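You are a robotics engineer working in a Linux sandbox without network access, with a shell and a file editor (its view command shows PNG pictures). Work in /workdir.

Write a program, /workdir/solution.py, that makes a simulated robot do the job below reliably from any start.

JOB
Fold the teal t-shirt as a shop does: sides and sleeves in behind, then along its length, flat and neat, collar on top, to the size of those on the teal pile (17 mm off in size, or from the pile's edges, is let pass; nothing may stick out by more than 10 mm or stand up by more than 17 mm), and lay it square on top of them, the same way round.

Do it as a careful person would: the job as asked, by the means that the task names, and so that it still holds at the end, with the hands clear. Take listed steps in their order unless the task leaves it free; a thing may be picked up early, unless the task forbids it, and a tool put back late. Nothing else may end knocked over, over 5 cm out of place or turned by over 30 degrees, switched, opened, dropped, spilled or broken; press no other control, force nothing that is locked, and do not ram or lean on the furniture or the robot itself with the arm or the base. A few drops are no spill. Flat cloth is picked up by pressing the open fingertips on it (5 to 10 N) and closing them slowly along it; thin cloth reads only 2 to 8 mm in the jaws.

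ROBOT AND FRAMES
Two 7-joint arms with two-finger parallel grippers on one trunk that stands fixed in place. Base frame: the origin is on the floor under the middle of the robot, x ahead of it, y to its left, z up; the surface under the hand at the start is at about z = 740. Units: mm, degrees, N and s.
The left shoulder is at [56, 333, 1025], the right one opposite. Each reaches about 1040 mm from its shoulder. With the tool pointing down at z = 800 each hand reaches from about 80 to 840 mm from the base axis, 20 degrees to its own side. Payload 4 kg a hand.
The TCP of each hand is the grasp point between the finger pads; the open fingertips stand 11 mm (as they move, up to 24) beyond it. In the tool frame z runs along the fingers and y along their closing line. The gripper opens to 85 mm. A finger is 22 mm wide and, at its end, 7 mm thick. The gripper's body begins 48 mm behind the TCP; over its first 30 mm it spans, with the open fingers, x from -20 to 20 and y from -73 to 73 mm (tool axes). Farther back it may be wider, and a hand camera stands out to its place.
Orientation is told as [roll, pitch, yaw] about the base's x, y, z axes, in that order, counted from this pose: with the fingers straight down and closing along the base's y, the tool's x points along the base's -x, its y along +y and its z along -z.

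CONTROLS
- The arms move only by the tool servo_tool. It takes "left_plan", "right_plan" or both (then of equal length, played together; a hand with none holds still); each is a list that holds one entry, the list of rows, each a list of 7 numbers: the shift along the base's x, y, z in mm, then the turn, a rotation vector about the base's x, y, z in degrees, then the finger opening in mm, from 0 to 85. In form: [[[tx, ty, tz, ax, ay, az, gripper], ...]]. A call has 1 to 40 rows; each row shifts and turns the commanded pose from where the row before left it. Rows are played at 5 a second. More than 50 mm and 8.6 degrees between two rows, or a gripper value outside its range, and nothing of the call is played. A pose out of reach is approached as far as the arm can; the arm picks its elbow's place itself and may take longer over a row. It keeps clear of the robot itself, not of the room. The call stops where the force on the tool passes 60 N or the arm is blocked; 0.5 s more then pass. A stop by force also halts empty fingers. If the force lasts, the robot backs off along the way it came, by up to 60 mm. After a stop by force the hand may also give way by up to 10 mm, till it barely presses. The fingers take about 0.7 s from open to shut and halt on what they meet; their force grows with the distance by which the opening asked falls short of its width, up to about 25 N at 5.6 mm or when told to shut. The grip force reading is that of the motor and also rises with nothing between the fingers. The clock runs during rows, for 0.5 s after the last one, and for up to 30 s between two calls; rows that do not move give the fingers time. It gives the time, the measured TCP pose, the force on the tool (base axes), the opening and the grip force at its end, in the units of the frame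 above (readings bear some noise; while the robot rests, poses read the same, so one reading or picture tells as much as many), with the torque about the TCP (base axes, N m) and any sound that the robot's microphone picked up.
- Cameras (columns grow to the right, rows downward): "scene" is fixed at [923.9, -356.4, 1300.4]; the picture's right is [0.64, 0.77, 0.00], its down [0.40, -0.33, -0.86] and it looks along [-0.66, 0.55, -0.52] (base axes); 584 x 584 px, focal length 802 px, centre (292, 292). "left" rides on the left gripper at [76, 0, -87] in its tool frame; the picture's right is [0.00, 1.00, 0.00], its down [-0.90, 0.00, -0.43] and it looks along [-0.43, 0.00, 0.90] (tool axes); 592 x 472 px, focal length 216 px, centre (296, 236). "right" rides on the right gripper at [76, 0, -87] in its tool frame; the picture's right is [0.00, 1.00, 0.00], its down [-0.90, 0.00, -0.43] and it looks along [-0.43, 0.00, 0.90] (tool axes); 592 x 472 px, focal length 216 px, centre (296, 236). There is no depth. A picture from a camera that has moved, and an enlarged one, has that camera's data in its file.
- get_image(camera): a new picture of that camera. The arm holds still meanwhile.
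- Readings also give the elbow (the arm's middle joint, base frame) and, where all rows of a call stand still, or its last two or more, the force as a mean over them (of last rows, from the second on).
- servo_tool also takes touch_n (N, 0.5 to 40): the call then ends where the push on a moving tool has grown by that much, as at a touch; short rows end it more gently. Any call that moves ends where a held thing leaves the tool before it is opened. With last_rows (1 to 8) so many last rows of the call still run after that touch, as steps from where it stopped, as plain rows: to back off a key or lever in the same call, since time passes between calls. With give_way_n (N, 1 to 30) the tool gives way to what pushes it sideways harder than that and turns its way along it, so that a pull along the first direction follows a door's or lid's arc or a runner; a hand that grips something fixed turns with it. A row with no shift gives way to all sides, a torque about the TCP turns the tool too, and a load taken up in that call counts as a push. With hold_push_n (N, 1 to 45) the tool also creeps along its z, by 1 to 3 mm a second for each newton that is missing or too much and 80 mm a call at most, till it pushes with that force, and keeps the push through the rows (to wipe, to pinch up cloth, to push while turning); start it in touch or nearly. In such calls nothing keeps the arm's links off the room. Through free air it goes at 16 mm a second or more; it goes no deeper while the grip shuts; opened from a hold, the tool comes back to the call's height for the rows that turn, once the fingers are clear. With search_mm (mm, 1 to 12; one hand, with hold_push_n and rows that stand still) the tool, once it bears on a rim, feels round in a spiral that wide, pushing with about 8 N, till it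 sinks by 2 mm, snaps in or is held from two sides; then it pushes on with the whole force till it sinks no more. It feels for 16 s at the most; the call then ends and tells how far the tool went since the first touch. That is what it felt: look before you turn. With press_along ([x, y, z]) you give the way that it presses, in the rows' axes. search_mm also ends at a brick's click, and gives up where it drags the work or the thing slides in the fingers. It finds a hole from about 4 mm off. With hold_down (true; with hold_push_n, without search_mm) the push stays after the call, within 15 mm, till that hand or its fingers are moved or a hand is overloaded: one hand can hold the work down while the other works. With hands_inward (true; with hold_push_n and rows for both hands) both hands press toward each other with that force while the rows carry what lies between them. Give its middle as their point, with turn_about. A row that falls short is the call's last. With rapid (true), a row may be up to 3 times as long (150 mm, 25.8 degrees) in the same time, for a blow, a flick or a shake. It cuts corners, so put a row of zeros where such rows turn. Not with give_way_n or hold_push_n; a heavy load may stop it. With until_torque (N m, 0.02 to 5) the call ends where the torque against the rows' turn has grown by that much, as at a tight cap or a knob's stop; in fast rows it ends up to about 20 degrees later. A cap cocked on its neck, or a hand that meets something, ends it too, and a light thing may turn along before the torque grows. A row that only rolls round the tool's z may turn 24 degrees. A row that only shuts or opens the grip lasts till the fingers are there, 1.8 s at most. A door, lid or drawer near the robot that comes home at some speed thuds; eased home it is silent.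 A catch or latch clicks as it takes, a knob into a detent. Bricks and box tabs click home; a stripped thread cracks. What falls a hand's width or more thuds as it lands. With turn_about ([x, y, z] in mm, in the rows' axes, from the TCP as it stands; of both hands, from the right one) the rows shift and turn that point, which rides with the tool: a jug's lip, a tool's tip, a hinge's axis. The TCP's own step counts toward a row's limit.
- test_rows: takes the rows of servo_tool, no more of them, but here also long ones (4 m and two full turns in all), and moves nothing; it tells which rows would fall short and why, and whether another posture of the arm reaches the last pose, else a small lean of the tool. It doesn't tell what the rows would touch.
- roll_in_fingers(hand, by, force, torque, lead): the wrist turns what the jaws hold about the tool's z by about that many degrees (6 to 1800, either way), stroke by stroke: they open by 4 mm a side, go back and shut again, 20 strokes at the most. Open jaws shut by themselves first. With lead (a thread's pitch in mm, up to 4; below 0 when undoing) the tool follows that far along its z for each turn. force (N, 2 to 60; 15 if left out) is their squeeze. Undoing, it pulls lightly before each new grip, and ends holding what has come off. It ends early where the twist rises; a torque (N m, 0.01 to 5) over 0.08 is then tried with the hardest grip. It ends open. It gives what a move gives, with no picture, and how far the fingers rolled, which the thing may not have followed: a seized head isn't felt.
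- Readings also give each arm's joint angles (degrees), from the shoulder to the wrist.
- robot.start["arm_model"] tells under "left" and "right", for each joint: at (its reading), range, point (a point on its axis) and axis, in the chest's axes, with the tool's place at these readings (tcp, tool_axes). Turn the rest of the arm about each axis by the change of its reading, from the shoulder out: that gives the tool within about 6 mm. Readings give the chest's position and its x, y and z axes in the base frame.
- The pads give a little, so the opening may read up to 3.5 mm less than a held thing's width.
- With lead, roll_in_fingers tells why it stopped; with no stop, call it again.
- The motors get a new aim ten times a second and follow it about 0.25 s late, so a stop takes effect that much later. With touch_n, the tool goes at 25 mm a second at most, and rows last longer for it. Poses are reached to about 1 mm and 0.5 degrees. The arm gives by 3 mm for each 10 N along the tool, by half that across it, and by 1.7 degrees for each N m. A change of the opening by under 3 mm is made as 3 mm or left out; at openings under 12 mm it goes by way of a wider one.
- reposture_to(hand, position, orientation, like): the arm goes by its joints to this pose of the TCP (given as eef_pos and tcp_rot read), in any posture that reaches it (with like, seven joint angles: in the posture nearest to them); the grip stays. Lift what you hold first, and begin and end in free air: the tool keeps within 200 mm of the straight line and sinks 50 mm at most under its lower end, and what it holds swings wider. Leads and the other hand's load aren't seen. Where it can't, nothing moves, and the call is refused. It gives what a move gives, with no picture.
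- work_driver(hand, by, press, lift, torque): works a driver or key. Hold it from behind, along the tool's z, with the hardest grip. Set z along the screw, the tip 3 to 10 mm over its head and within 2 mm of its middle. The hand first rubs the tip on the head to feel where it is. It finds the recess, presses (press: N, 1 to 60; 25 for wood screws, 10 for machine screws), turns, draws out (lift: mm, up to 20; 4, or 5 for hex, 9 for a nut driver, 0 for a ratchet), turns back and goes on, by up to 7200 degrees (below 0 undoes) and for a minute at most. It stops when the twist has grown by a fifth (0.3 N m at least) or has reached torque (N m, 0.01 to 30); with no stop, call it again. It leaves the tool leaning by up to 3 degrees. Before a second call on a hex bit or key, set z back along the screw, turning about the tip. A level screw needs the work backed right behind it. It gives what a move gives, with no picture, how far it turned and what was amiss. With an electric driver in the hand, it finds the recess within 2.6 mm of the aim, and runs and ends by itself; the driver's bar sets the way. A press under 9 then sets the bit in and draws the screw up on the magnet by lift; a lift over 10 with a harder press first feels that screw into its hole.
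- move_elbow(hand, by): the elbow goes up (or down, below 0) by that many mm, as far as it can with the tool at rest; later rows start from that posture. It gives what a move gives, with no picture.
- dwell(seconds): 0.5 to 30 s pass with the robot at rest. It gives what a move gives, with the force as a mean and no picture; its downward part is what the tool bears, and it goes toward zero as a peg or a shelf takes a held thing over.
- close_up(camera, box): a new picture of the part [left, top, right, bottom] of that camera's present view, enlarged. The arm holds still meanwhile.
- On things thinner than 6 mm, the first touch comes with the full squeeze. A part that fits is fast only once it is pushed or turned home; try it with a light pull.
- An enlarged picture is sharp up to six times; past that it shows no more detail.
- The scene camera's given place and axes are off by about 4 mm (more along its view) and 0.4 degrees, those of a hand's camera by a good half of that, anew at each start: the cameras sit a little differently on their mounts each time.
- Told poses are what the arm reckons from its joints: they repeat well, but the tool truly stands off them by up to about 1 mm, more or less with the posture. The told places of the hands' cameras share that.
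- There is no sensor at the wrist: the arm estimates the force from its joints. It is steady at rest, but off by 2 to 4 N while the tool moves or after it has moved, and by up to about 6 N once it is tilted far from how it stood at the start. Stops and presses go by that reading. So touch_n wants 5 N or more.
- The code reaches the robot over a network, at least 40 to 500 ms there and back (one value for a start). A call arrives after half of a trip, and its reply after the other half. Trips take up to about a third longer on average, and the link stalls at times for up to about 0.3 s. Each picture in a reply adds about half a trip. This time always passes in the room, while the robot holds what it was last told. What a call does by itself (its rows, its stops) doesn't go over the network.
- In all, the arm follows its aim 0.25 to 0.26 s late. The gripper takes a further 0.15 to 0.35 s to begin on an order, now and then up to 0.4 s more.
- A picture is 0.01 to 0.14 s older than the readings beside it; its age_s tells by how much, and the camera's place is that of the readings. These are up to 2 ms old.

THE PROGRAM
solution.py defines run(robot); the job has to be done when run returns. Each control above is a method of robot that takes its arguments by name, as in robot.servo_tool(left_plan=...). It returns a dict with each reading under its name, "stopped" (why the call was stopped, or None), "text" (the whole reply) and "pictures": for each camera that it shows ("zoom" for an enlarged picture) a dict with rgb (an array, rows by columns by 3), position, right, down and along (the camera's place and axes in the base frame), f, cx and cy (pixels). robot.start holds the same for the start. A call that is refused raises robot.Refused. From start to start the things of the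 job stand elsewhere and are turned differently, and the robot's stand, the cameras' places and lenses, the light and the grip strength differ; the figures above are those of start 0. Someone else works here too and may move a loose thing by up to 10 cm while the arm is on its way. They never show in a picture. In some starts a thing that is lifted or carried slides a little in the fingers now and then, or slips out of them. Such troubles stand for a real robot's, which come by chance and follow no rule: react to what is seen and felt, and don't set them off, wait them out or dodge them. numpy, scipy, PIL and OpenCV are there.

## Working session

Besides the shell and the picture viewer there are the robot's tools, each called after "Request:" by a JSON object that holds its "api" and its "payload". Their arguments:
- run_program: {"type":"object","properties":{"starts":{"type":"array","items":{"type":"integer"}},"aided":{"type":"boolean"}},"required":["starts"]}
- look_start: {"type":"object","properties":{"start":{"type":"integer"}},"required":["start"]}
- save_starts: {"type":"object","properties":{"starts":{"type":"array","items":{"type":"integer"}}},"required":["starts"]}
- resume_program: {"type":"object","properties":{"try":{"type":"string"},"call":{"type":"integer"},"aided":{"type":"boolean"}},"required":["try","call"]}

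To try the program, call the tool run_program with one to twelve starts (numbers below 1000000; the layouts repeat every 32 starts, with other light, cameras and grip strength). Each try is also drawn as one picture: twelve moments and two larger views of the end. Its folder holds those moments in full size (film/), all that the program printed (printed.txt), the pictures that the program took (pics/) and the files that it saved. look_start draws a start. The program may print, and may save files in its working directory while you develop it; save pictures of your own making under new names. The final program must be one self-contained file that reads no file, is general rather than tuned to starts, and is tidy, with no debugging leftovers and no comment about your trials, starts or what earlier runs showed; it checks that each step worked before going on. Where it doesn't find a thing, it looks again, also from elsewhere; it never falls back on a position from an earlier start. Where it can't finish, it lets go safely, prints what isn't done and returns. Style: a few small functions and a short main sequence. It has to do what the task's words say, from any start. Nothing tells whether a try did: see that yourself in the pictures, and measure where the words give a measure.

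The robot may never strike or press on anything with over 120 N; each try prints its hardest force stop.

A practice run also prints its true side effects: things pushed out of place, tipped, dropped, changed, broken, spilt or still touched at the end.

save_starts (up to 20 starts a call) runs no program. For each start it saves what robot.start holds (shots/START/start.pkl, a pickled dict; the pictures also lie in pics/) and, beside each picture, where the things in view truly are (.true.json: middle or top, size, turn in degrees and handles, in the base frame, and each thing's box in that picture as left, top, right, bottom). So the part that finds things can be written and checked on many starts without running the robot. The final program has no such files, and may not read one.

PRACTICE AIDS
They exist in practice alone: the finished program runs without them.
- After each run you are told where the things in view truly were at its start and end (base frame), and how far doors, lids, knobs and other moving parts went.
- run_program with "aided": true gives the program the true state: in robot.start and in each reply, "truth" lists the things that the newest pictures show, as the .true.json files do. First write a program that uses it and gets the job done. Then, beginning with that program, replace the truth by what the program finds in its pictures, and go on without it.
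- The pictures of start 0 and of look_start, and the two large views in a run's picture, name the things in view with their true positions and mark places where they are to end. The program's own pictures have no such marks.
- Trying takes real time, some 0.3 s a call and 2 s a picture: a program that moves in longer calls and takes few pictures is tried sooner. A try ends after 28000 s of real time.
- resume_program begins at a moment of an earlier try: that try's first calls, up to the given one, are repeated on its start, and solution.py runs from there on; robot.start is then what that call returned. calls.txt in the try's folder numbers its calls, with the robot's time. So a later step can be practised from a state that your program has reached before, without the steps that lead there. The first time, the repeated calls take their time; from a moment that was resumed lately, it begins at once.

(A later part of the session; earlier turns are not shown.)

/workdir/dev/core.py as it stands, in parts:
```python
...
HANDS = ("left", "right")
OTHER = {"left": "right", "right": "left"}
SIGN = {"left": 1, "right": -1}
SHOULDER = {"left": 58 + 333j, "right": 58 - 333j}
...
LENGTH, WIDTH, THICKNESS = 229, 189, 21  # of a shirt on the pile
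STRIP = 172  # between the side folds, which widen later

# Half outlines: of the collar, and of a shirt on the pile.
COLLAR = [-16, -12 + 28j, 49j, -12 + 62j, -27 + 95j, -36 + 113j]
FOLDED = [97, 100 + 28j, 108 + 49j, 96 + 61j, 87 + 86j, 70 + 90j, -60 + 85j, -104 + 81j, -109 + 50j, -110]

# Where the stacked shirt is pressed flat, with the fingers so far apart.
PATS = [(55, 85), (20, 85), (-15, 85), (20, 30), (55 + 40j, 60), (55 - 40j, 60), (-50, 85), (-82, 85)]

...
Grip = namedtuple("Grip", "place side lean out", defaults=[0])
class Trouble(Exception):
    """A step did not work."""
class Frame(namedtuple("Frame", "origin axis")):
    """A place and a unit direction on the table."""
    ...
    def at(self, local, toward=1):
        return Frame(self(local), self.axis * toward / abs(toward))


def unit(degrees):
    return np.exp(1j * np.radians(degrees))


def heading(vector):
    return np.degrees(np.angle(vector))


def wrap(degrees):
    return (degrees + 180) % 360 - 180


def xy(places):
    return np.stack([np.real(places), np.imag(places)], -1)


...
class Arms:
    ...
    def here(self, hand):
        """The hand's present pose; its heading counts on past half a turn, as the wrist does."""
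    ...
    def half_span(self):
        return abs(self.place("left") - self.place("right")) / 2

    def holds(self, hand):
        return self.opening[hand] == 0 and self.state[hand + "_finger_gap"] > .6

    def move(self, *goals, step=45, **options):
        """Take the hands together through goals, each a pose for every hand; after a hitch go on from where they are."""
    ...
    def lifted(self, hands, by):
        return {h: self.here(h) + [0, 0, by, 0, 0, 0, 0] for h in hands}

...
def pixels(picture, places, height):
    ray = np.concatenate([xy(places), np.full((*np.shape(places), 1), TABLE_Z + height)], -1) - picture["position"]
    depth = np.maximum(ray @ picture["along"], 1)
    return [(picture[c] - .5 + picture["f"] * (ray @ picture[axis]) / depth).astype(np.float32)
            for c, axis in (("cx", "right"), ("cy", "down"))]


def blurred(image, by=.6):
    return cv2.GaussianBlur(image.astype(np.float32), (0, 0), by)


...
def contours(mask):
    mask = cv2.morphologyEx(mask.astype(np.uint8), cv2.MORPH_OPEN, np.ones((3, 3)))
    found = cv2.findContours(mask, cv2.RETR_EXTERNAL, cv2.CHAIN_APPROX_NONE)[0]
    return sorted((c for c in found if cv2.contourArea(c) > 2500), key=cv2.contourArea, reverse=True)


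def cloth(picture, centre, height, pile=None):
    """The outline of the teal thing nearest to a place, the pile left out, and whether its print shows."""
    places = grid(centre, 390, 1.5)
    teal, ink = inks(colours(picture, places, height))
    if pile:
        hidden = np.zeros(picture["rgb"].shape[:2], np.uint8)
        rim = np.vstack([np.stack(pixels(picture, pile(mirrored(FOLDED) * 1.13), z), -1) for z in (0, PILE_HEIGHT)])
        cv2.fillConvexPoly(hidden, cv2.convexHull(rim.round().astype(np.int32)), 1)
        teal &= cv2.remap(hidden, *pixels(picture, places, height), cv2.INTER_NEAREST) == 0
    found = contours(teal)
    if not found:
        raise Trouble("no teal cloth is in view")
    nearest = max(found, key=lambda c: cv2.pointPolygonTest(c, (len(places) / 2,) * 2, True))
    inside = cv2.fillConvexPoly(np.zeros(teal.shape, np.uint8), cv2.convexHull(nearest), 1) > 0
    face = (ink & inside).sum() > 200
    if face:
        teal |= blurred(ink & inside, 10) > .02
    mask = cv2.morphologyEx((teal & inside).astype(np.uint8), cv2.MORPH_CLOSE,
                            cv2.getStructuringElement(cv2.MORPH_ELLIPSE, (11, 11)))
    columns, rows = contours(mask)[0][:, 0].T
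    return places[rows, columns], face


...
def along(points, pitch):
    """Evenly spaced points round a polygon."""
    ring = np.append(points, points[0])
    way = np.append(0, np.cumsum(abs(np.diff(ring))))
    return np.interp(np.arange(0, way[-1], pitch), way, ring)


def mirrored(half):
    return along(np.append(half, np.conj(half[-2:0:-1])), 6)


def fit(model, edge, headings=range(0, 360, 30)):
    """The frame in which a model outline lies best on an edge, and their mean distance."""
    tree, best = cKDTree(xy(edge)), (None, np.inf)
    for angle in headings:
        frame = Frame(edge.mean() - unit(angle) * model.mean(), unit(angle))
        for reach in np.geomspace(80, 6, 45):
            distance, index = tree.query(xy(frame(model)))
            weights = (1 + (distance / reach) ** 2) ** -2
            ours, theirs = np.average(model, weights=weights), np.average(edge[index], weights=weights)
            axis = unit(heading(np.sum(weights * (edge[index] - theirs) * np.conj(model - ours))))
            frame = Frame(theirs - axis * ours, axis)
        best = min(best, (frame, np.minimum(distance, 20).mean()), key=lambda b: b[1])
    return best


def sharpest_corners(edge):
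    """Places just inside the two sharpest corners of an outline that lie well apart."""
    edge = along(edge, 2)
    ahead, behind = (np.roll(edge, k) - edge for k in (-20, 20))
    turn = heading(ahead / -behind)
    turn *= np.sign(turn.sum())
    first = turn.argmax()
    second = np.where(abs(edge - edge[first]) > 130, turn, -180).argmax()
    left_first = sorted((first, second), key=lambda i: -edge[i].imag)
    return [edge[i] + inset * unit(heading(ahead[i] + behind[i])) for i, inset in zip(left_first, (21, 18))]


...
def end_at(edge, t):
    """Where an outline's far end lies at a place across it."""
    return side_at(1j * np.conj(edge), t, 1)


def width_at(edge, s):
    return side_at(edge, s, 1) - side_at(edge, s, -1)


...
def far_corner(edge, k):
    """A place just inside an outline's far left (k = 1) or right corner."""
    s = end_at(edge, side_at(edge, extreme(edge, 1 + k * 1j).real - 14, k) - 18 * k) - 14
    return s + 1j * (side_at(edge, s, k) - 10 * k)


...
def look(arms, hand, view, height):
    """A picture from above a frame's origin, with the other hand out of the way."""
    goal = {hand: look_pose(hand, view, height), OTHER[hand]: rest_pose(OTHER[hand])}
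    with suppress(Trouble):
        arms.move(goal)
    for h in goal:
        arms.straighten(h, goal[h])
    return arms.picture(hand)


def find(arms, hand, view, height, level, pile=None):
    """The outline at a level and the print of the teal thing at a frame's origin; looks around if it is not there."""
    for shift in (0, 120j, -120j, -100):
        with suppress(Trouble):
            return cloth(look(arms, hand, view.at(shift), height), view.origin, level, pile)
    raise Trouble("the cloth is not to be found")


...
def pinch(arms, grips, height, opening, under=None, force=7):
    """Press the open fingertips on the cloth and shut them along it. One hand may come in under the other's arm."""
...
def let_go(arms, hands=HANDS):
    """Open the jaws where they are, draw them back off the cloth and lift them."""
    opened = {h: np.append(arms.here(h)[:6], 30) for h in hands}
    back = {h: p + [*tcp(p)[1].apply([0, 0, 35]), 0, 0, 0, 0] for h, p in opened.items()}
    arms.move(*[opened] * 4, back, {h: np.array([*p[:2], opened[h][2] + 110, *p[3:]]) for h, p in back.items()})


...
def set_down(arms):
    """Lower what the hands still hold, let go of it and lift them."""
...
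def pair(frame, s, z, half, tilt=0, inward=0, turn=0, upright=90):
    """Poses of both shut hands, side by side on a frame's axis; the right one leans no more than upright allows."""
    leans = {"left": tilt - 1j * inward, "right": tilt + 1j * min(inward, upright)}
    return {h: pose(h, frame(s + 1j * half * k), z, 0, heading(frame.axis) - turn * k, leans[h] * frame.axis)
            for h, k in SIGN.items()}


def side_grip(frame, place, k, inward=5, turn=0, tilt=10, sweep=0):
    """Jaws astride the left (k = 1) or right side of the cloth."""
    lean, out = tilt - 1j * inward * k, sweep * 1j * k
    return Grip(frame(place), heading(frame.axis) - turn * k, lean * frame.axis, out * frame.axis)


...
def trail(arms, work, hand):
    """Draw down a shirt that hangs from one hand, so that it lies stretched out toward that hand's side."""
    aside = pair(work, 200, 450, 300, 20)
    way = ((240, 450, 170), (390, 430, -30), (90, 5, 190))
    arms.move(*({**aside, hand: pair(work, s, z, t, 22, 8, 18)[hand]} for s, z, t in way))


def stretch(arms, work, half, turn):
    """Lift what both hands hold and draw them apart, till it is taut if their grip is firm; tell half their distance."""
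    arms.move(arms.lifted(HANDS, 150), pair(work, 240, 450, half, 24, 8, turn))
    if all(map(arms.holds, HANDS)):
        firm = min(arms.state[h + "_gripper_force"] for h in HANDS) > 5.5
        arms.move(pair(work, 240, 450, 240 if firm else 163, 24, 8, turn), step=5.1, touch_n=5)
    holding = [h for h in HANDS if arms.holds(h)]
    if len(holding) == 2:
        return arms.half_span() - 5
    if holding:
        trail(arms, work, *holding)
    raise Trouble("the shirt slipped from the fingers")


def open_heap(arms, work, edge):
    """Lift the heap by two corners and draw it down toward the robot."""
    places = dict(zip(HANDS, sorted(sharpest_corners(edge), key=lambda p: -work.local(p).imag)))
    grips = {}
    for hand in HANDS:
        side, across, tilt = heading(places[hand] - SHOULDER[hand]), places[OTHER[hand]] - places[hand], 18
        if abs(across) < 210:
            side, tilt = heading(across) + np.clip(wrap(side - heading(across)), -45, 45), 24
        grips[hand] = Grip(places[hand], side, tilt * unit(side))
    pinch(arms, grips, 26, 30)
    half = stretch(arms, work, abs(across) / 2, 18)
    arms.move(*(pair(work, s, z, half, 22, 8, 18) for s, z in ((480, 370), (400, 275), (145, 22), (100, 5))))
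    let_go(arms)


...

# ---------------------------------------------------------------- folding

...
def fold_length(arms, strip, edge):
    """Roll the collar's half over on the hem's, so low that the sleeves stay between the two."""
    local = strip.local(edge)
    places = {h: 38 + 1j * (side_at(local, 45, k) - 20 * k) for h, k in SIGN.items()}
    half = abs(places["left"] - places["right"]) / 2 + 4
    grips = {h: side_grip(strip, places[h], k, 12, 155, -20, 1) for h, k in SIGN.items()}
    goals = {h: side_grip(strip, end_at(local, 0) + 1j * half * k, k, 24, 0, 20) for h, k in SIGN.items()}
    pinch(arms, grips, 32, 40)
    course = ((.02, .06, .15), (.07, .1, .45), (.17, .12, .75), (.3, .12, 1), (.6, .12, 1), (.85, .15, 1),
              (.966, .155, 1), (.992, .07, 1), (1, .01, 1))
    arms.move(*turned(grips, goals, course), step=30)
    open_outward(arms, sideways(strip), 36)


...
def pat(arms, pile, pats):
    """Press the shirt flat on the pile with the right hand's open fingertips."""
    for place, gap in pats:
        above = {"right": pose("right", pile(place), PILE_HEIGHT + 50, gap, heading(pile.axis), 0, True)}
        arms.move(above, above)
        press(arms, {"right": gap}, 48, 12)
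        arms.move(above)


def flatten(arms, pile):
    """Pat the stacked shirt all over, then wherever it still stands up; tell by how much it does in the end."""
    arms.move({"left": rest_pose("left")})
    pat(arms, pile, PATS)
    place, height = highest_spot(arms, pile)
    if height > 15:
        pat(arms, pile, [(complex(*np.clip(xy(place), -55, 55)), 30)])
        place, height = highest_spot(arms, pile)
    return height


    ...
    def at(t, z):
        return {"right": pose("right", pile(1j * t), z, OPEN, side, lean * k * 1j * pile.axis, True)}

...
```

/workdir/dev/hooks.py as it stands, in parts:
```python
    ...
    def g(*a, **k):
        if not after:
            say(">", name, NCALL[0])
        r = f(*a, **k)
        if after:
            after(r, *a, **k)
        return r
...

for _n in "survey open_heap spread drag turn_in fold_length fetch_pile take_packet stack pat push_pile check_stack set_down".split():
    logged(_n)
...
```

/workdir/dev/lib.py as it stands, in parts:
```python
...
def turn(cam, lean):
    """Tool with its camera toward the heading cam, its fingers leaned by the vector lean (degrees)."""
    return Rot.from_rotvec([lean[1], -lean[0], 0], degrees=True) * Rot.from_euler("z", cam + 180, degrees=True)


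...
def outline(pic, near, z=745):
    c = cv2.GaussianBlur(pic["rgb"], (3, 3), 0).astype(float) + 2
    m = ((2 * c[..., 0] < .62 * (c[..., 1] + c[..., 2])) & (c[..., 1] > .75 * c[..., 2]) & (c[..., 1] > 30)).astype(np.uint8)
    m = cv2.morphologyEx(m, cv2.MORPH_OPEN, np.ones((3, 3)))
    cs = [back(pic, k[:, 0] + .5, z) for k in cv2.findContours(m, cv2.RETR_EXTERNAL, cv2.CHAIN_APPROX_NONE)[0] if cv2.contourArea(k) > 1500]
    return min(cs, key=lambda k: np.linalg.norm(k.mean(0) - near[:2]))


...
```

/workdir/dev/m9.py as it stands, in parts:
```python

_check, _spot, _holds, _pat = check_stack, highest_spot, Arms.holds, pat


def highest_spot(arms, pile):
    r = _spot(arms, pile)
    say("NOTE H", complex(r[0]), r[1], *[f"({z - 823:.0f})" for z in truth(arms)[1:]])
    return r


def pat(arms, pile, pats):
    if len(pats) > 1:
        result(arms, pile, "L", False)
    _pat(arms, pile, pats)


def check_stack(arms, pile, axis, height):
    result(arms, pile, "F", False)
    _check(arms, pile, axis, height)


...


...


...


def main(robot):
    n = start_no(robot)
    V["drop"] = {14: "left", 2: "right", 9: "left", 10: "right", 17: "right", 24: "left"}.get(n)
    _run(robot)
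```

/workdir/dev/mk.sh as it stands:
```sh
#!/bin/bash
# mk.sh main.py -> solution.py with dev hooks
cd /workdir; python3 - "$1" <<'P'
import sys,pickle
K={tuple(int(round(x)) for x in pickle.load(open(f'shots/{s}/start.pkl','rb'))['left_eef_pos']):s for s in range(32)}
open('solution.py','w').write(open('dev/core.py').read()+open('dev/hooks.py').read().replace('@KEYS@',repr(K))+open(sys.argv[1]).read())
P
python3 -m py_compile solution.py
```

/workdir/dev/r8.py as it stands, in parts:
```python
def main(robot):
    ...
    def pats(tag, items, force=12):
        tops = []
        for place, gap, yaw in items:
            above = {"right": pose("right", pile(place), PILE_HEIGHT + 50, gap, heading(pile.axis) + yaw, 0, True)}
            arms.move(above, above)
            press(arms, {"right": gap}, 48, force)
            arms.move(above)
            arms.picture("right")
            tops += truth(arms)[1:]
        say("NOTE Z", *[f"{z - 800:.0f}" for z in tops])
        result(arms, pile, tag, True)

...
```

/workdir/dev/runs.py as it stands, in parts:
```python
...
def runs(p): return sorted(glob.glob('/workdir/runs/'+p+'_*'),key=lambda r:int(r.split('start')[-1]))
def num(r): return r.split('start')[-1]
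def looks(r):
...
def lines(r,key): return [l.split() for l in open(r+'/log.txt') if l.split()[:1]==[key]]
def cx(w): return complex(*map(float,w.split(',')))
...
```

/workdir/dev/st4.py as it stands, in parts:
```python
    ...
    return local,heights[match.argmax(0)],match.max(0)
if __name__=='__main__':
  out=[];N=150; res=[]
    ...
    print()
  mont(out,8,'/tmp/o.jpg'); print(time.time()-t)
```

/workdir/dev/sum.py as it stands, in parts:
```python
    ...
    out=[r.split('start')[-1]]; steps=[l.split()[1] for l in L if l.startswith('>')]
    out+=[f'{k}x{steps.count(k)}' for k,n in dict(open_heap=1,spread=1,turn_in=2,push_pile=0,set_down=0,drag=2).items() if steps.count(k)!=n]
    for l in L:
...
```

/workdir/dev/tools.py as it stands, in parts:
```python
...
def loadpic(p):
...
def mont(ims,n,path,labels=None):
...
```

View /tmp/o.png

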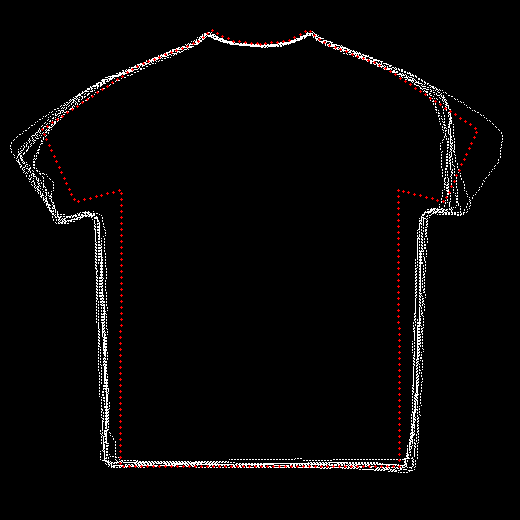

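```bash
cd /workdir; cp dev/core.py dev/core_031.py; python3 - <<'P'
s=open('dev/core.py').read()
def rep(a,b):
    global s
    assert s.count(a)==1,(a,s.count(a))
    s=s.replace(a,b)
rep('''# Half outlines: of the collar, and of a shirt on the pile.
COLLAR = [-16, -12 + 28j, 49j, -12 + 62j, -27 + 95j, -36 + 113j]
''','''# Half outlines: of the collar, of the open shirt, and of a shirt on the pile.
COLLAR = [-16, -12 + 28j, 49j, -12 + 62j, -27 + 95j, -36 + 113j]
SHIRT = [-203, -217 + 49j, -180 + 122j, -115 + 215j, -32 + 195j, -35 + 158j, 217 + 148j, 217]
''')
a=s.index('def stretch('); b=s.index('# ---------------------------------------------------------------- folding')
s=s[:a]+'''def stretch(arms, work, slack, turn):
    """Lift what both hands hold and draw them apart, till it is taut if their grip is firm; tell half their distance."""
    arms.move(arms.lifted(HANDS, 150), pair(work, 240, 450, arms.half_span() - slack, 24, 8, turn))
    if all(map(arms.holds, HANDS)):
        firm = min(arms.state[h + "_gripper_force"] for h in HANDS) > 5.5
        arms.move(pair(work, 240, 450, 250 if firm else 163, 24, 8, turn), step=5.1, touch_n=5)
    holding = [h for h in HANDS if arms.holds(h)]
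    if len(holding) == 2:
        return arms.half_span() - 5
    if holding:
        trail(arms, work, *holding)
    raise Trouble("the shirt slipped from the fingers")


def draw_in(arms, work, grips):
    """Lift the shirt and draw it down toward the robot."""
    pinch(arms, grips, 26, 30)
    half = stretch(arms, work, 0, 18)
    arms.move(*(pair(work, s, z, half, 22, 8, 18) for s, z in ((480, 370), (400, 275), (145, 22), (100, 5))))
    let_go(arms)


def draw_out(arms, work, grips, pile):
    """Lift the shirt and draw it down away from the robot, the right hand clear of the pile."""
    pinch(arms, grips, 22, 36)
    half = stretch(arms, work, 15, 0)
    way = ((-20, 460, 10), (-20, 440, 10), (50, 350, 10), (375, 25, 30), (425, 5, 30))
    upright = np.interp(abs(pile(mirrored(FOLDED)) - work(410 - 1j * (half + 12))).min(), [80, 130], [6, 30])
    arms.move(*(pair(work, s, z, half, 15, inward, 0, upright) for s, z, inward in way))
    let_go(arms)


def heap_grips(work, edge):
    """Grips on the two sharpest corners, with the hands turned clear of each other."""
    places = dict(zip(HANDS, sorted(sharpest_corners(edge), key=lambda p: -work.local(p).imag)))
    grips = {}
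    for hand in HANDS:
        side, across, tilt = heading(places[hand] - SHOULDER[hand]), places[OTHER[hand]] - places[hand], 18
        if abs(across) < 210:
            side, tilt = heading(across) + np.clip(wrap(side - heading(across)), -45, 45), 24
        grips[hand] = Grip(places[hand], side, tilt * unit(side))
    return grips


def end_grips(view, edge, half=np.inf):
    """Grips on the corners of the end to which a frame points, no farther than half from its axis."""
    local = view.local(edge)
    local = local.real + 1j * np.clip(local.imag, -half, half)
    return {h: side_grip(view, far_corner(local, k), k) for h, k in SIGN.items()}


def open_further(arms, work, edge, face, pile):
    """Lift and lay the shirt once: to turn it round or over if it lies open, else by a straight far edge or by two corners."""
    shirt, error = fit(mirrored(SHIRT), edge)
    view = shirt.at(0, -1 if face else 1)
    off = heading(view.axis / work.axis)
    grips = end_grips(work, edge)
    across = grips["left"].place - grips["right"].place
    local = edge * unit(90 - heading(across))
    if error < 9 and abs(off) > 115:
        draw_out(arms, work, end_grips(view.at(0, -1j * off), edge, 170), pile)
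    elif error < 9 and face:
        draw_in(arms, work, end_grips(view, edge, 160))
    elif error < 9:
        draw_out(arms, work, end_grips(view, edge), pile)
    elif abs(across) > 205 and width_at(local, local.real.max() - 30) > 200:
        draw_out(arms, work, grips, pile)
    else:
        draw_in(arms, work, heap_grips(work, edge))


def lay_flat(arms, work, pile, heap):
    """Work the shirt till it lies flat on its front, collar toward the robot; tell its outline."""
    edge, face = find(arms, "left" if heap.imag > -120 else "right", Frame(heap, work.axis), 420, 12, pile)
    for _ in range(9):
        local = work.local(edge)
        hem = far_corner(local, 1) - far_corner(local, -1)
        if not face and 235 < abs(hem) < 310 and 400 < np.ptp(local.real) < 460 and np.ptp(local.imag) > 330:
            return edge
        try:
            open_further(arms, work, edge, face, pile)
        except Trouble:
            set_down(arms)
        edge, face = find(arms, "left", work.at(225), 540, 5, pile)
    raise Trouble("the shirt does not lie flat")


'''+s[b:]
open('dev/core.py','w').write(s)
P
cd dev; cat > dec.py <<'P'
from runs import *
def decide(work,edge,face,pile):
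    out=[]
    C.draw_in=lambda a,w,g:out.append(('in',g)); C.draw_out=lambda a,w,g,p:out.append(('out',g))
    C.open_further(None,work,edge,face,pile); return out[0]
def states(r):
    F=lines(r,'FIND'); L=looks(r); p=lines(r,'pile')[0]; pile=C.Frame(cx(p[1]),C.unit(float(p[2]))); w=lines(r,'work')[0]; work=C.Frame(cx(w[1]),C.unit(float(w[2])))
    stop=[int(w[2]) for w in lines(r,'>') if w[1]=='drag'][:1] or [999]
    for f in F:
        if f[5] in('z5','z12') and int(f[1])<=stop[0]:
            pic=loadpic(L[int(f[1])]); e,face=C.cloth(pic,cx(f[3]),int(f[5][1:]),pile)
            yield pic,work,pile,e,face
if __name__=='__main__':
  ims=[]
  for t in sys.argv[1].split(','):
    for r in runs(t):
        row=[]
        for pic,work,pile,e,face in states(r):
            sh,err=C.fit(C.mirrored(C.SHIRT),e); d,g=decide(work,e,face,pile)
            row.append(f'{d}{err:.0f}'+('F' if face else '')+(f'@{C.heading(sh.axis/work.axis):.0f}' if err<11 else ''))
            if num(r) in sys.argv[2:]:
                im=pic['rgb'].copy()
                for h,c in (('left',(255,0,0)),('right',(255,255,0))):
                    u,v=C.pixels(pic,np.array([g[h].place]),5); cv2.circle(im,(int(u[0]),int(v[0])),4,c,-1)
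                im=cv2.resize(im[20:320,130:470],(204,180)); cv2.putText(im,row[-1],(3,14),0,.45,(255,0,255),1); ims.append(im)
        print(num(r),*row,end=' | ')
        while len(ims)%7: ims.append(ims[-1]*0)
    print()
  if ims: mont(ims,7,'/tmp/o.jpg')
P
python3 dec.py 027,028,030; python3 dec.py 031 14 24 2 10 17
```

```text
36 in16F in17 out15 out14 out12F out15F out17 | 37 in16F out12F out4@-1 | 42 in16F out14F out5@-1 | 44 in17F out14F out13F out9@-1 | 45 in16F out14F out6@-1 | 47 in17F out14F out4@2 | 50 in16F out14F out7@0 | 51 in17F out13F out5@-0 | 54 in16F out14F out4@0 | 58 in17F out14F out4@-3 | 59 in16F out14F out5@1 | 60 in16F out14F out7@-4 | 
1 in16F out13F out5@-2 | 6 in17F out14F out4@1 | 8 in16F out14F out6@-1 | 11 in16F out14F out4@1 | 20 in16F out13F out4@1 | 21 in17F out14F out5@1 | 23 in16F out12F out4@1 | 29 in17F out14F out5@-0 | 30 in17F out14F out5@1 | 68 in16F out14F out4@-0 | 76 in17F out14F out4@1 | 83 in17F out13F out5@1 | 
2 in17F out14F out5@0 | 9 in17F out14F out5@0 | 10 in16F out13F out4@-1 | 13 in16F out14F out5@1 | 14 in17F out14F out5@1 | 16 in16F out12F out5@-2 | 17 in17F out14F out5@-1 | 24 in17F out14F out5@1 | 25 in17F out13F out6@1 | 27 in16F out13F out5@1 | 28 in16F out12F out5@4 | 31 in17F in17F in15F out13 out12 out12 out12 | 
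2 in17F in15 in15F in16 in15F in15F in14F | 9 in16F in16F out13F out6@-2 | 10 in16F in16 out13F out11F@-145 in9F@-163 in7F@-161 in7F@-160 | 13 in16F out14F out5@-1 | 14 in17F out17F in15 out15 in11 out9@105 out9@105 | 16 in16F out12F out5@-1 | 17 in17F out16F out13 out13F in8F@-161 in8F@-164 in8F@-165 | 24 in17F in16F out11 out10@-10 out10@-12 out10@-12 out10@-12 | 25 in17F out13F out5@-0 | 27 in16F out13F out4@1 | 28 in16F out12F out4@-0 | 31 in17F out14F out5@-3 | 
```

View /tmp/o.jpg

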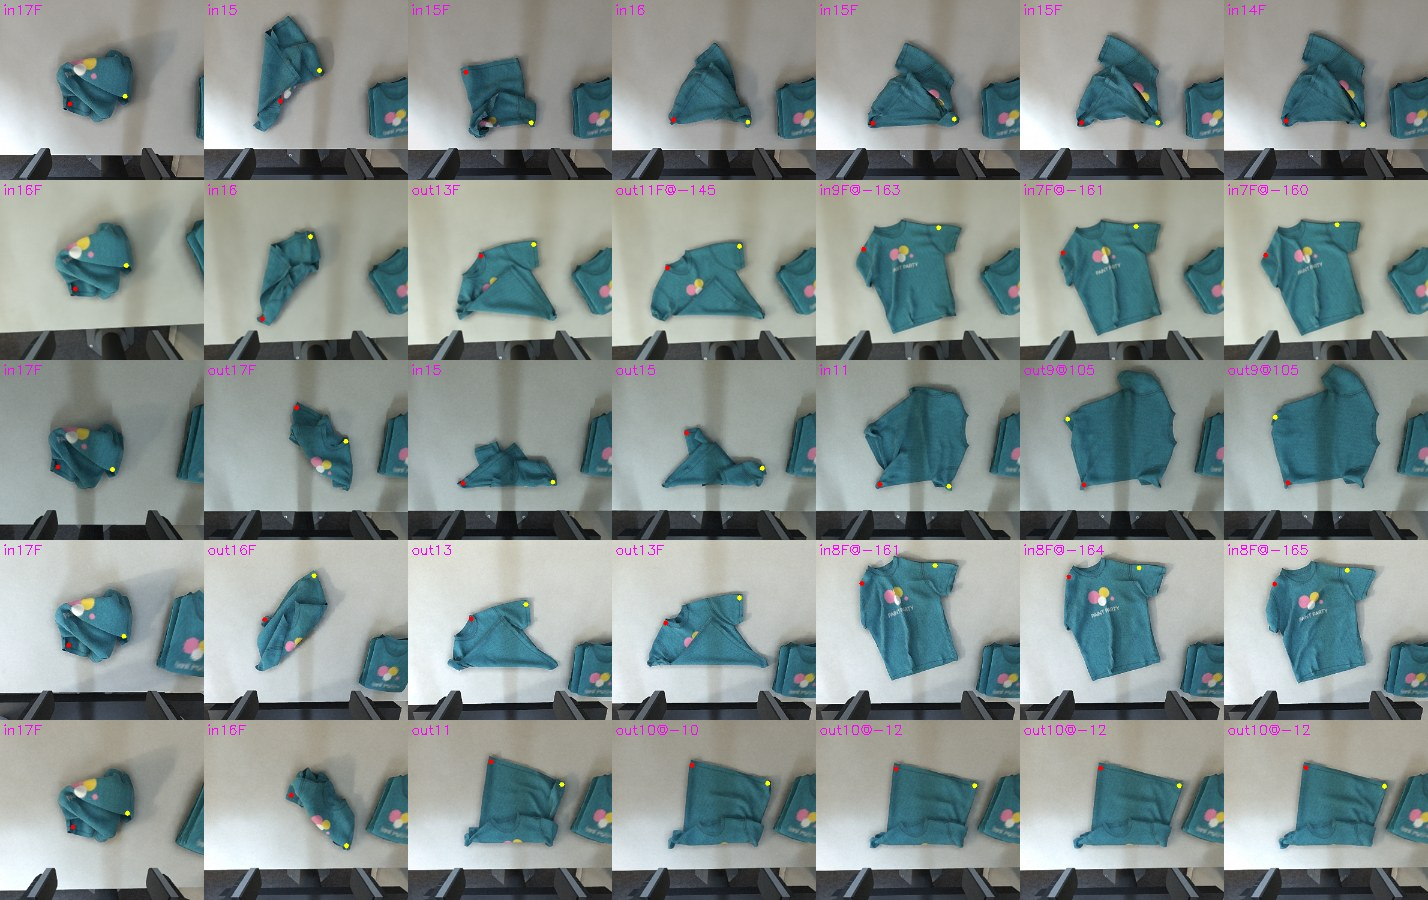

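```bash
cd /workdir; python3 - <<'P'
s=open('dev/core.py').read()
def rep(a,b):
    global s
    assert s.count(a)==1,(a,s.count(a))
    s=s.replace(a,b)
rep('''    face = (ink & inside).sum() > 200
    if face:
        teal |= blurred(ink & inside, 10) > .02
    mask = cv2.morphologyEx((teal & inside).astype(np.uint8), cv2.MORPH_CLOSE,
                            cv2.getStructuringElement(cv2.MORPH_ELLIPSE, (11, 11)))
    columns, rows = contours(mask)[0][:, 0].T
    return places[rows, columns], face''','''    mask = (teal | (blurred(ink & inside, 10) > .02)) & inside
    mask = cv2.morphologyEx(mask.astype(np.uint8), cv2.MORPH_CLOSE, cv2.getStructuringElement(cv2.MORPH_ELLIPSE, (11, 11)))
    columns, rows = contours(mask)[0][:, 0].T
    return places[rows, columns], (ink & inside).sum() > 200''')
rep('''    """Places just inside the two sharpest corners of an outline that lie well apart."""
    edge = along(edge, 2)''','''    """Places just inside two sharp corners that lie well apart; of a drawn-out outline, one of them is the farthest."""
    edge = along(edge, 2)''')
rep('''    first = turn.argmax()
''','''    first = (turn + edge.real * (abs(edge - edge.mean()).max() > 160)).argmax()
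''')
rep('''    shirt, error = fit(mirrored(SHIRT), edge)
    view = shirt.at(0, -1 if face else 1)
    off = heading(view.axis / work.axis)
    grips = end_grips(work, edge)
    across = grips["left"].place - grips["right"].place
    local = edge * unit(90 - heading(across))
    if error < 9 and abs(off) > 115:
        draw_out(arms, work, end_grips(view.at(0, -1j * off), edge, 170), pile)
    elif error < 9 and face:
        draw_in(arms, work, end_grips(view, edge, 160))
    elif error < 9:
        draw_out(arms, work, end_grips(view, edge), pile)
    elif abs(across) > 205 and width_at(local, local.real.max() - 30) > 200:
        draw_out(arms, work, grips, pile)
    else:
        draw_in(arms, work, heap_grips(work, edge))
''','''    if area(edge) > .8 * area(mirrored(SHIRT)):
        view = fit(mirrored(SHIRT), edge)[0].at(0, -1 if face else 1)
        off = heading(view.axis / work.axis)
        if abs(off) > 115:
            return draw_out(arms, work, end_grips(view.at(0, -1j * off), edge, 170), pile)
        grips = end_grips(view, edge, 165)
        return draw_in(arms, work, grips) if face else draw_out(arms, work, grips, pile)
    grips = end_grips(work, edge)
    across = grips["left"].place - grips["right"].place
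    local = edge * unit(90 - heading(across))
    if area(edge) > 50000 and abs(across) > 165 and width_at(local, local.real.max() - 30) > 175:
        return draw_out(arms, work, grips, pile)
    return draw_in(arms, work, heap_grips(work, edge))
''')
rep('''def fit(model,''','''def area(edge):
    return cv2.contourArea(xy(edge).astype(np.float32))


def fit(model,''')
rep('''        local = work.local(edge)
        hem = far_corner(local, 1) - far_corner(local, -1)
        if not face and 235 < abs(hem) < 310 and 400 < np.ptp(local.real) < 460 and np.ptp(local.imag) > 330:
            return edge
''','''        if not face and lies_flat(work.local(edge)):
            return edge
''')
rep('''def lay_flat(arms''','''def lies_flat(edge):
    """Whether an outline is that of the open shirt along the axis, from the origin to its hem."""
    hem = far_corner(edge, 1) - far_corner(edge, -1)
    return (235 < hem.imag < 310 and abs(hem.real) < 60 and edge.real.min() < 38
            and 400 < np.ptp(edge.real) < 460 and np.ptp(edge.imag) > 330)


def lay_flat(arms''')
rep('''    with suppress(Trouble):
        let_go(arms)
''','''    low = [h for h in HANDS if h in holding or arms.here(h)[2] < 200]
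    with suppress(Trouble):
        if low:
            let_go(arms, low)
''')
rep('STRIP = 172','STRIP = 175')
rep('end_at(local, 0) + 1j * half * k','end_at(local, 0) - 10 + 1j * half * k')
rep('''# Where the stacked shirt is pressed flat, with the fingers so far apart.
PATS = [(55, 85), (20, 85), (-15, 85), (20, 30), (55 + 40j, 60), (55 - 40j, 60), (-50, 85), (-82, 85)]''',
'''# Where the stacked shirt is pressed flat, with the fingers so far apart and with that force.
PATS = [(55, 85, 20), (20, 85, 20), (-15, 85, 20), (20, 30, 20), (-15 + 28j, 60, 20), (45 + 28j, 60, 16), (45 - 28j, 60, 16),
        (-48, 85, 16), (-78, 85, 10)]''')
rep('for place, gap in pats:','for place, gap, force in pats:')
rep('48, 12)','48, force)')
rep('-55, 55)), 30)]','-52, 52)), 30, 16)]')
open('dev/core.py','w').write(s)
P
cd dev; sed -i "s/row.append(f'{d}{err:.0f}'/row.append(('OK' if not face and C.lies_flat(work.local(e)) else d)+f'{C.area(e)\/1000:.0f}'/" dec.py; python3 -c "
import core as C;print(C.area(C.mirrored(C.SHIRT))*.8)"; python3 dec.py 027,028,030; python3 dec.py 031 14 24 2 10 17; python3 - <<'P'
from dec import *
o=[];p=[]
for r in runs('027')+runs('028')+runs('030')+runs('031'):
    S=list(states(r)); e=S[0][3]; o.append(round(abs(C.along(e,2)-C.along(e,2).mean()).max()))
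    l=S[-1][1].local(S[-1][3]); p.append((round(l.real.min()),round((C.far_corner(l,1)-C.far_corner(l,-1)).real)))
print(max(o),p)
P
```

```text
110091.75331854202
36 in33F in23 out69 out77 out114F out69F in37 | 37 in33F out76F OK136@-1 | 42 in33F out84F OK137@-1 | 44 in33F out77F out81F OK120@-1 | 45 in32F out80F OK132@-1 | 47 in33F out83F OK135@2 | 50 in33F out72F OK126@0 | 51 in32F out80F OK135@-0 | 54 in34F out80F OK139@0 | 58 in33F out86F OK137@-3 | 59 in33F out84F OK143@1 | 60 in33F out82F OK130@-4 | 
1 in33F out85F OK135@-2 | 6 in33F out83F OK137@1 | 8 in32F out80F OK131@-1 | 11 in33F out82F OK137@1 | 20 in33F out75F OK135@1 | 21 in32F out82F OK136@1 | 23 in33F out75F OK137@1 | 29 in31F out82F OK130@-0 | 30 in33F out86F OK135@1 | 68 in33F out84F OK135@-0 | 76 in33F out83F OK138@1 | 83 in33F out85F OK136@1 | 
2 in33F out83F OK133@0 | 9 in33F out86F OK139@0 | 10 in33F out86F OK136@-1 | 13 in33F out78F OK135@1 | 14 in32F out82F OK134@1 | 16 in33F out78F OK138@-2 | 17 in33F out87F OK139@-1 | 24 in33F out84F OK135@1 | 25 in33F out72F OK131@1 | 27 in33F out86F OK136@1 | 28 in33F out82F OK132@4 | 31 in33F in47F out62F out80 out85 out86 out86 | 
2 in33F in53 out63F in58 out74F out73F out78F | 9 in33F in40F out82F OK130@-2 | 10 in33F in48 out85F out97F@-145 in126F@-163 in129F@-161 in129F@-160 | 13 in33F out84F OK137@-1 | 14 in32F in43F in46 in49 in107 out124@105 out124@105 | 16 in33F out77F OK134@-1 | 17 in33F in50F out74 out86F in123F@-161 in126F@-164 in129F@-165 | 24 in33F in42F out88 out89@-10 out89@-12 out89@-12 out90@-12 | 25 in33F out75F OK132@-0 | 27 in33F out87F OK139@1 | 28 in33F out81F OK135@-0 | 31 in33F out83F OK138@-3 | 
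122 [(340, 31), (9, 4), (13, 2), (16, -2), (18, 6), (10, -6), (20, -6), (10, 2), (10, -3), (12, 15), (12, 0), (19, -4), (10, 4), (10, -3), (14, 8), (14, -8), (11, -11), (10, 0), (14, -6), (18, -1), (19, 4), (13, -2), (3, -2), (14, -5), (14, -2), (8, 0), (10, 7), (14, -2), (10, -2), (12, -2), (10, 6), (19, 3), (8, -8), (12, 4), (13, -6), (75, -111), (80, 86), (6, 7), (9, -18), (13, 4), (80, -88), (12, 6), (15, 1), (75, 60), (8, -2), (9, 0), (13, -1), (12, 10)]
```

View /tmp/o.jpg

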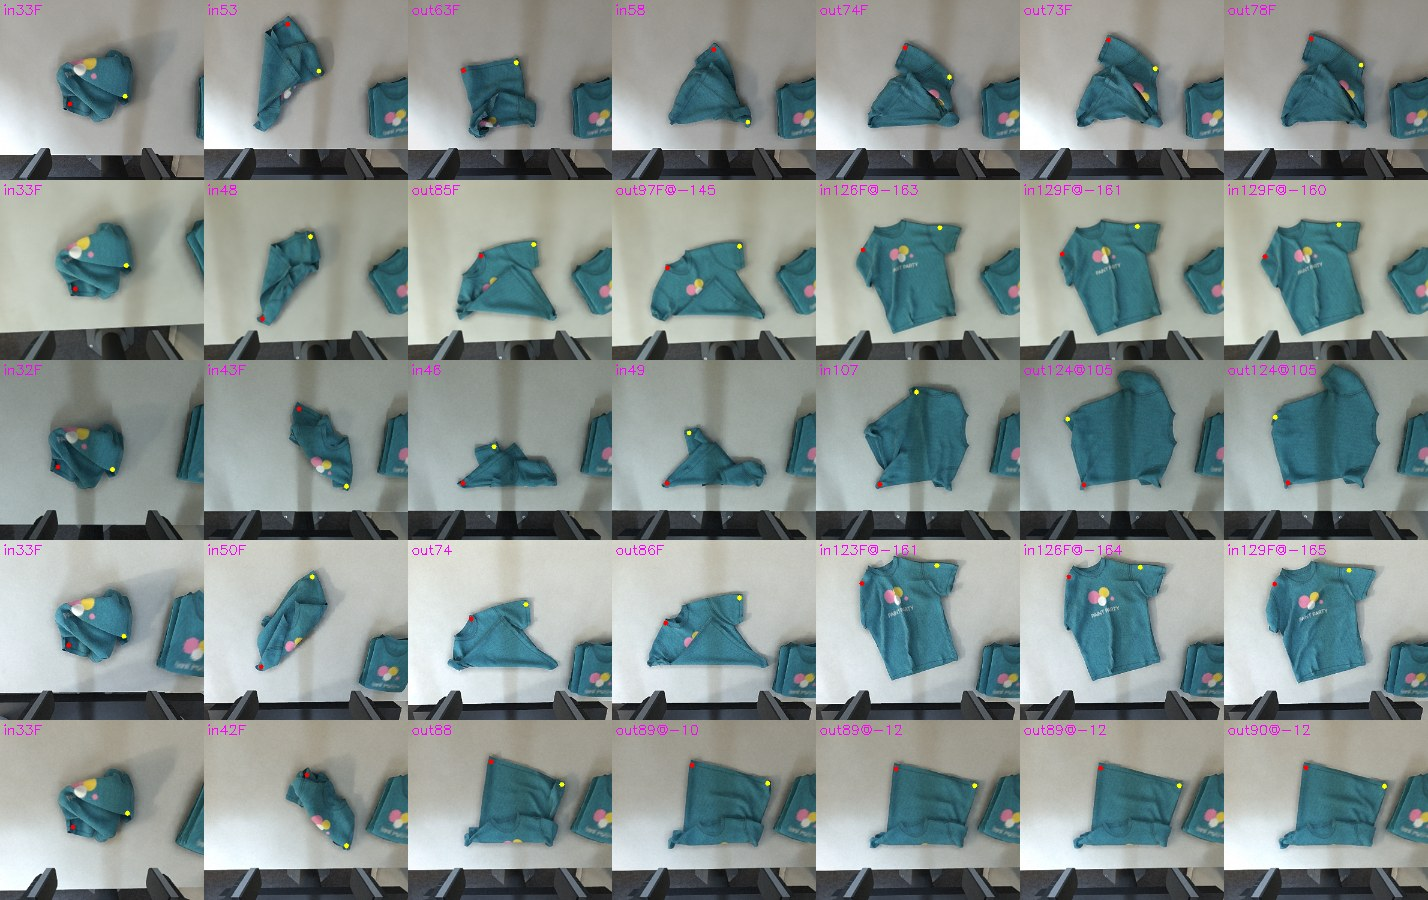

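```bash
cd /workdir/dev; sed -i 's/> .8 \* area/> .75 * area/' core.py; sed -i 's/survey open_heap spread/survey draw_in draw_out/' hooks.py; sed -i 's/open_heap=1,spread=1/draw_in=1,draw_out=1/' sum.py; sed -i 's/open_heap/draw_in/g;s/spread/draw_out/g' y.py; sed -i 's/9: "left", //' m9.py; ./mk.sh dev/m9.py; python3 fake.py ../runs/031_start13; grep -v '^[0-9]' /tmp/log.txt | cut -c1-100 | tail -8; python3 fake.py ../runs/031_start10;  grep -v '^[0-9]' /tmp/log.txt | cut -c1-100 | sed -n 5,32p; grep -c rel /tmp/log.txt;  python3 fake.py ../runs/031_start14; sed -n '/draw_out/,$p' /tmp/log.txt | cut -c1-140 | head -14
```

```text
  RESULT 78 L 499,-286 1.5
NOTE L -117..115 91/94 96/91 104/90 max 104/96 pile+0+0
> pat 78
NOTE H 13,37 14
  RESULT 113 F 499,-286 1.5
NOTE F -122..116 89/91 98/93 104/90 max 105/95 pile+0+0
> check_stack 113
  FIND 115 right 499,-286 h-1 z75 face True s -121..116 t -96..106
Not done: the shirt does not lie flat
  FIND 8 left 585,70 h-3 z12 face True s -76..134 t -101..128
> draw_in 8
NOTE drop right
NOTE TROUBLE the shirt slipped from the fingers
> set_down 16
  FIND 20 left 646,79 h-3 z5 face False s -172..199 t -64..198
> draw_in 20
  FIND 30 left 646,79 h-3 z5 face True s -149..166 t -210..214
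> draw_out 30
  FIND 40 left 646,79 h-3 z5 face True s -148..164 t -226..257
> draw_out 40
  FIND 50 left 646,79 h-3 z5 face True s -205..241 t -171..236
> draw_in 50
  FIND 60 left 646,79 h-3 z5 face True s -214..240 t -176..236
> draw_in 60
  FIND 70 left 646,79 h-3 z5 face True s -217..238 t -170..247
> draw_in 70
  FIND 80 left 646,79 h-3 z5 face True s -217..238 t -170..247
> draw_in 80
  FIND 90 left 646,79 h-3 z5 face True s -217..238 t -170..247
> draw_in 90
  FIND 100 left 646,79 h-3 z5 face True s -217..238 t -170..247
NOTE TROUBLE the shirt does not lie flat
> set_down 100
0
Not done: the shirt does not lie flat
> draw_out 50
51[94|2] L 424,155,22,102,t11 F0,0,0 g36.0/0 j34,0,0 R 640,184,22,102,t61 F0,0,0 g36.0/0 j20,0,0 
52[97|2] L 424,155,10,102,t11 F0,0,7 g36.0/0 j34,0,0 R 640,184,10,102,t61 F0,0,7 g36.0/0 j20,0,0 
53[98|2] L 424,155,10,102,t11 F0,0,7 g3/0 j34,0,0 R 640,185,11,102,t61 F0,0,7 g3/0 j20,0,0 
54[99|2] L 424,155,22,102,t11 F0,0,0 g3/0 j34,0,0 R 640,185,23,102,t61 F0,0,0 g3/0 j20,0,0 
55[103|2] L 571,94,450,-0,t25 F0,0,0 g3/0 j27,0,0 R 571,-94,450,0,t25 F0,0,0 g3/0 j27,0,0 
56[104|2] L 571,109,450,-0,t25 F0,0,0 g3/0 j25,0,0 R 571,-109,450,0,t25 F0,0,0 g3/0 j25,0,0 STOP touch
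57[109|2] L 756,104,5,-0,t34 F0,0,0 g3/0 j6,0,0 R 756,-104,5,0,t34 F0,0,0 g3/0 j6,0,0 
58[111|2] L 747,121,115,-0,t34 F0,0,0 g30.0/0 j4,0,0 R 747,-121,115,0,t34 F0,0,0 g30.0/0 j4,0,0 
59[114|2] L 496,-0,430,-0,t9 F0,0,0 g85.0/0 j40,0,0 R 498,-333,290,0,t9 F0,0,0 g85.0/0 j-0,0,0 
  FIND 60 left 556,-0 h-0 z5 face False s -153..266 t -214..210
> draw_out 60
61[118|2] L 422,155,22,105,t11 F0,0,0 g36.0/0 j34,0,0 R 675,195,22,105,t58 F0,0,0 g36.0/0 j21,0,0 
62[121|2] L 423,155,10,105,t11 F0,0,7 g36.0/0 j34,0,0 R 675,195,10,105,t58 F0,0,7 g36.0/0 j21,0,0 
```

```bash
cd /workdir; python3 - <<'P'
s=open('dev/core.py').read()
def rep(a,b):
    global s
    assert s.count(a)==1,(a,s.count(a))
    s=s.replace(a,b)
rep('''    """Grips on the corners of the end to which a frame points, no farther than half from its axis."""
    local = view.local(edge)
    local = local.real + 1j * np.clip(local.imag, -half, half)
    return {h: side_grip(view, far_corner(local, k), k) for h, k in SIGN.items()}
''','''    """Grips on the corners of the end to which a frame points, within half of its axis; far ones turn toward their arm."""
    local, grips = view.local(edge), {}
    for hand, k in SIGN.items():
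        place = view(far_corner(local.real + 1j * np.clip(local.imag, -half, half), k))
        arm = place - SHOULDER[hand]
        most = np.interp(abs(arm), [650, 750], [150, 40])
        side = heading(arm) + np.clip(heading(view.axis / arm), -most, most)
        grips[hand] = side_grip(Frame(place, unit(side)), 0, k)
    return grips
''')
open('dev/core.py','w').write(s)
P
cd dev; ./mk.sh dev/m9.py; python3 fake.py ../runs/031_start14; sed -n '/draw_out/,$p' /tmp/log.txt | cut -c1-140 | sed -n '2p;13p'; python3 fake.py ../runs/031_start27; sed -n '/draw_out/,$p' /tmp/log.txt | cut -c1-140 | sed -n 2p; sed -n '/draw_out\|spread/,$p' ../runs/031_start27/log.txt | cut -c1-140 | sed -n 2p
```

```text
Not done: the shirt does not lie flat
51[94|2] L 424,155,22,102,t11 F0,0,0 g36.0/0 j34,0,0 R 640,184,22,82,t28 F0,0,0 g36.0/0 j32,0,0 
61[117|2] L 422,155,22,105,t11 F0,0,0 g36.0/0 j34,0,0 R 675,195,22,81,t37 F0,0,0 g36.0/0 j29,0,0 
19[27|1] L 622,311,22,-0,t11 F0,0,0 g36.0/0 j-1,0,0 R 624,30,22,0,t11 F0,0,0 g36.0/0 j33,0,0 
19[57|939] L 623,312,22,-0,t11 F0,0,-1 g35.5/0 j6,45,11 R 624,31,22,-0,t11 F-0,-0,1 g36.0/0 j42,56,20 
```

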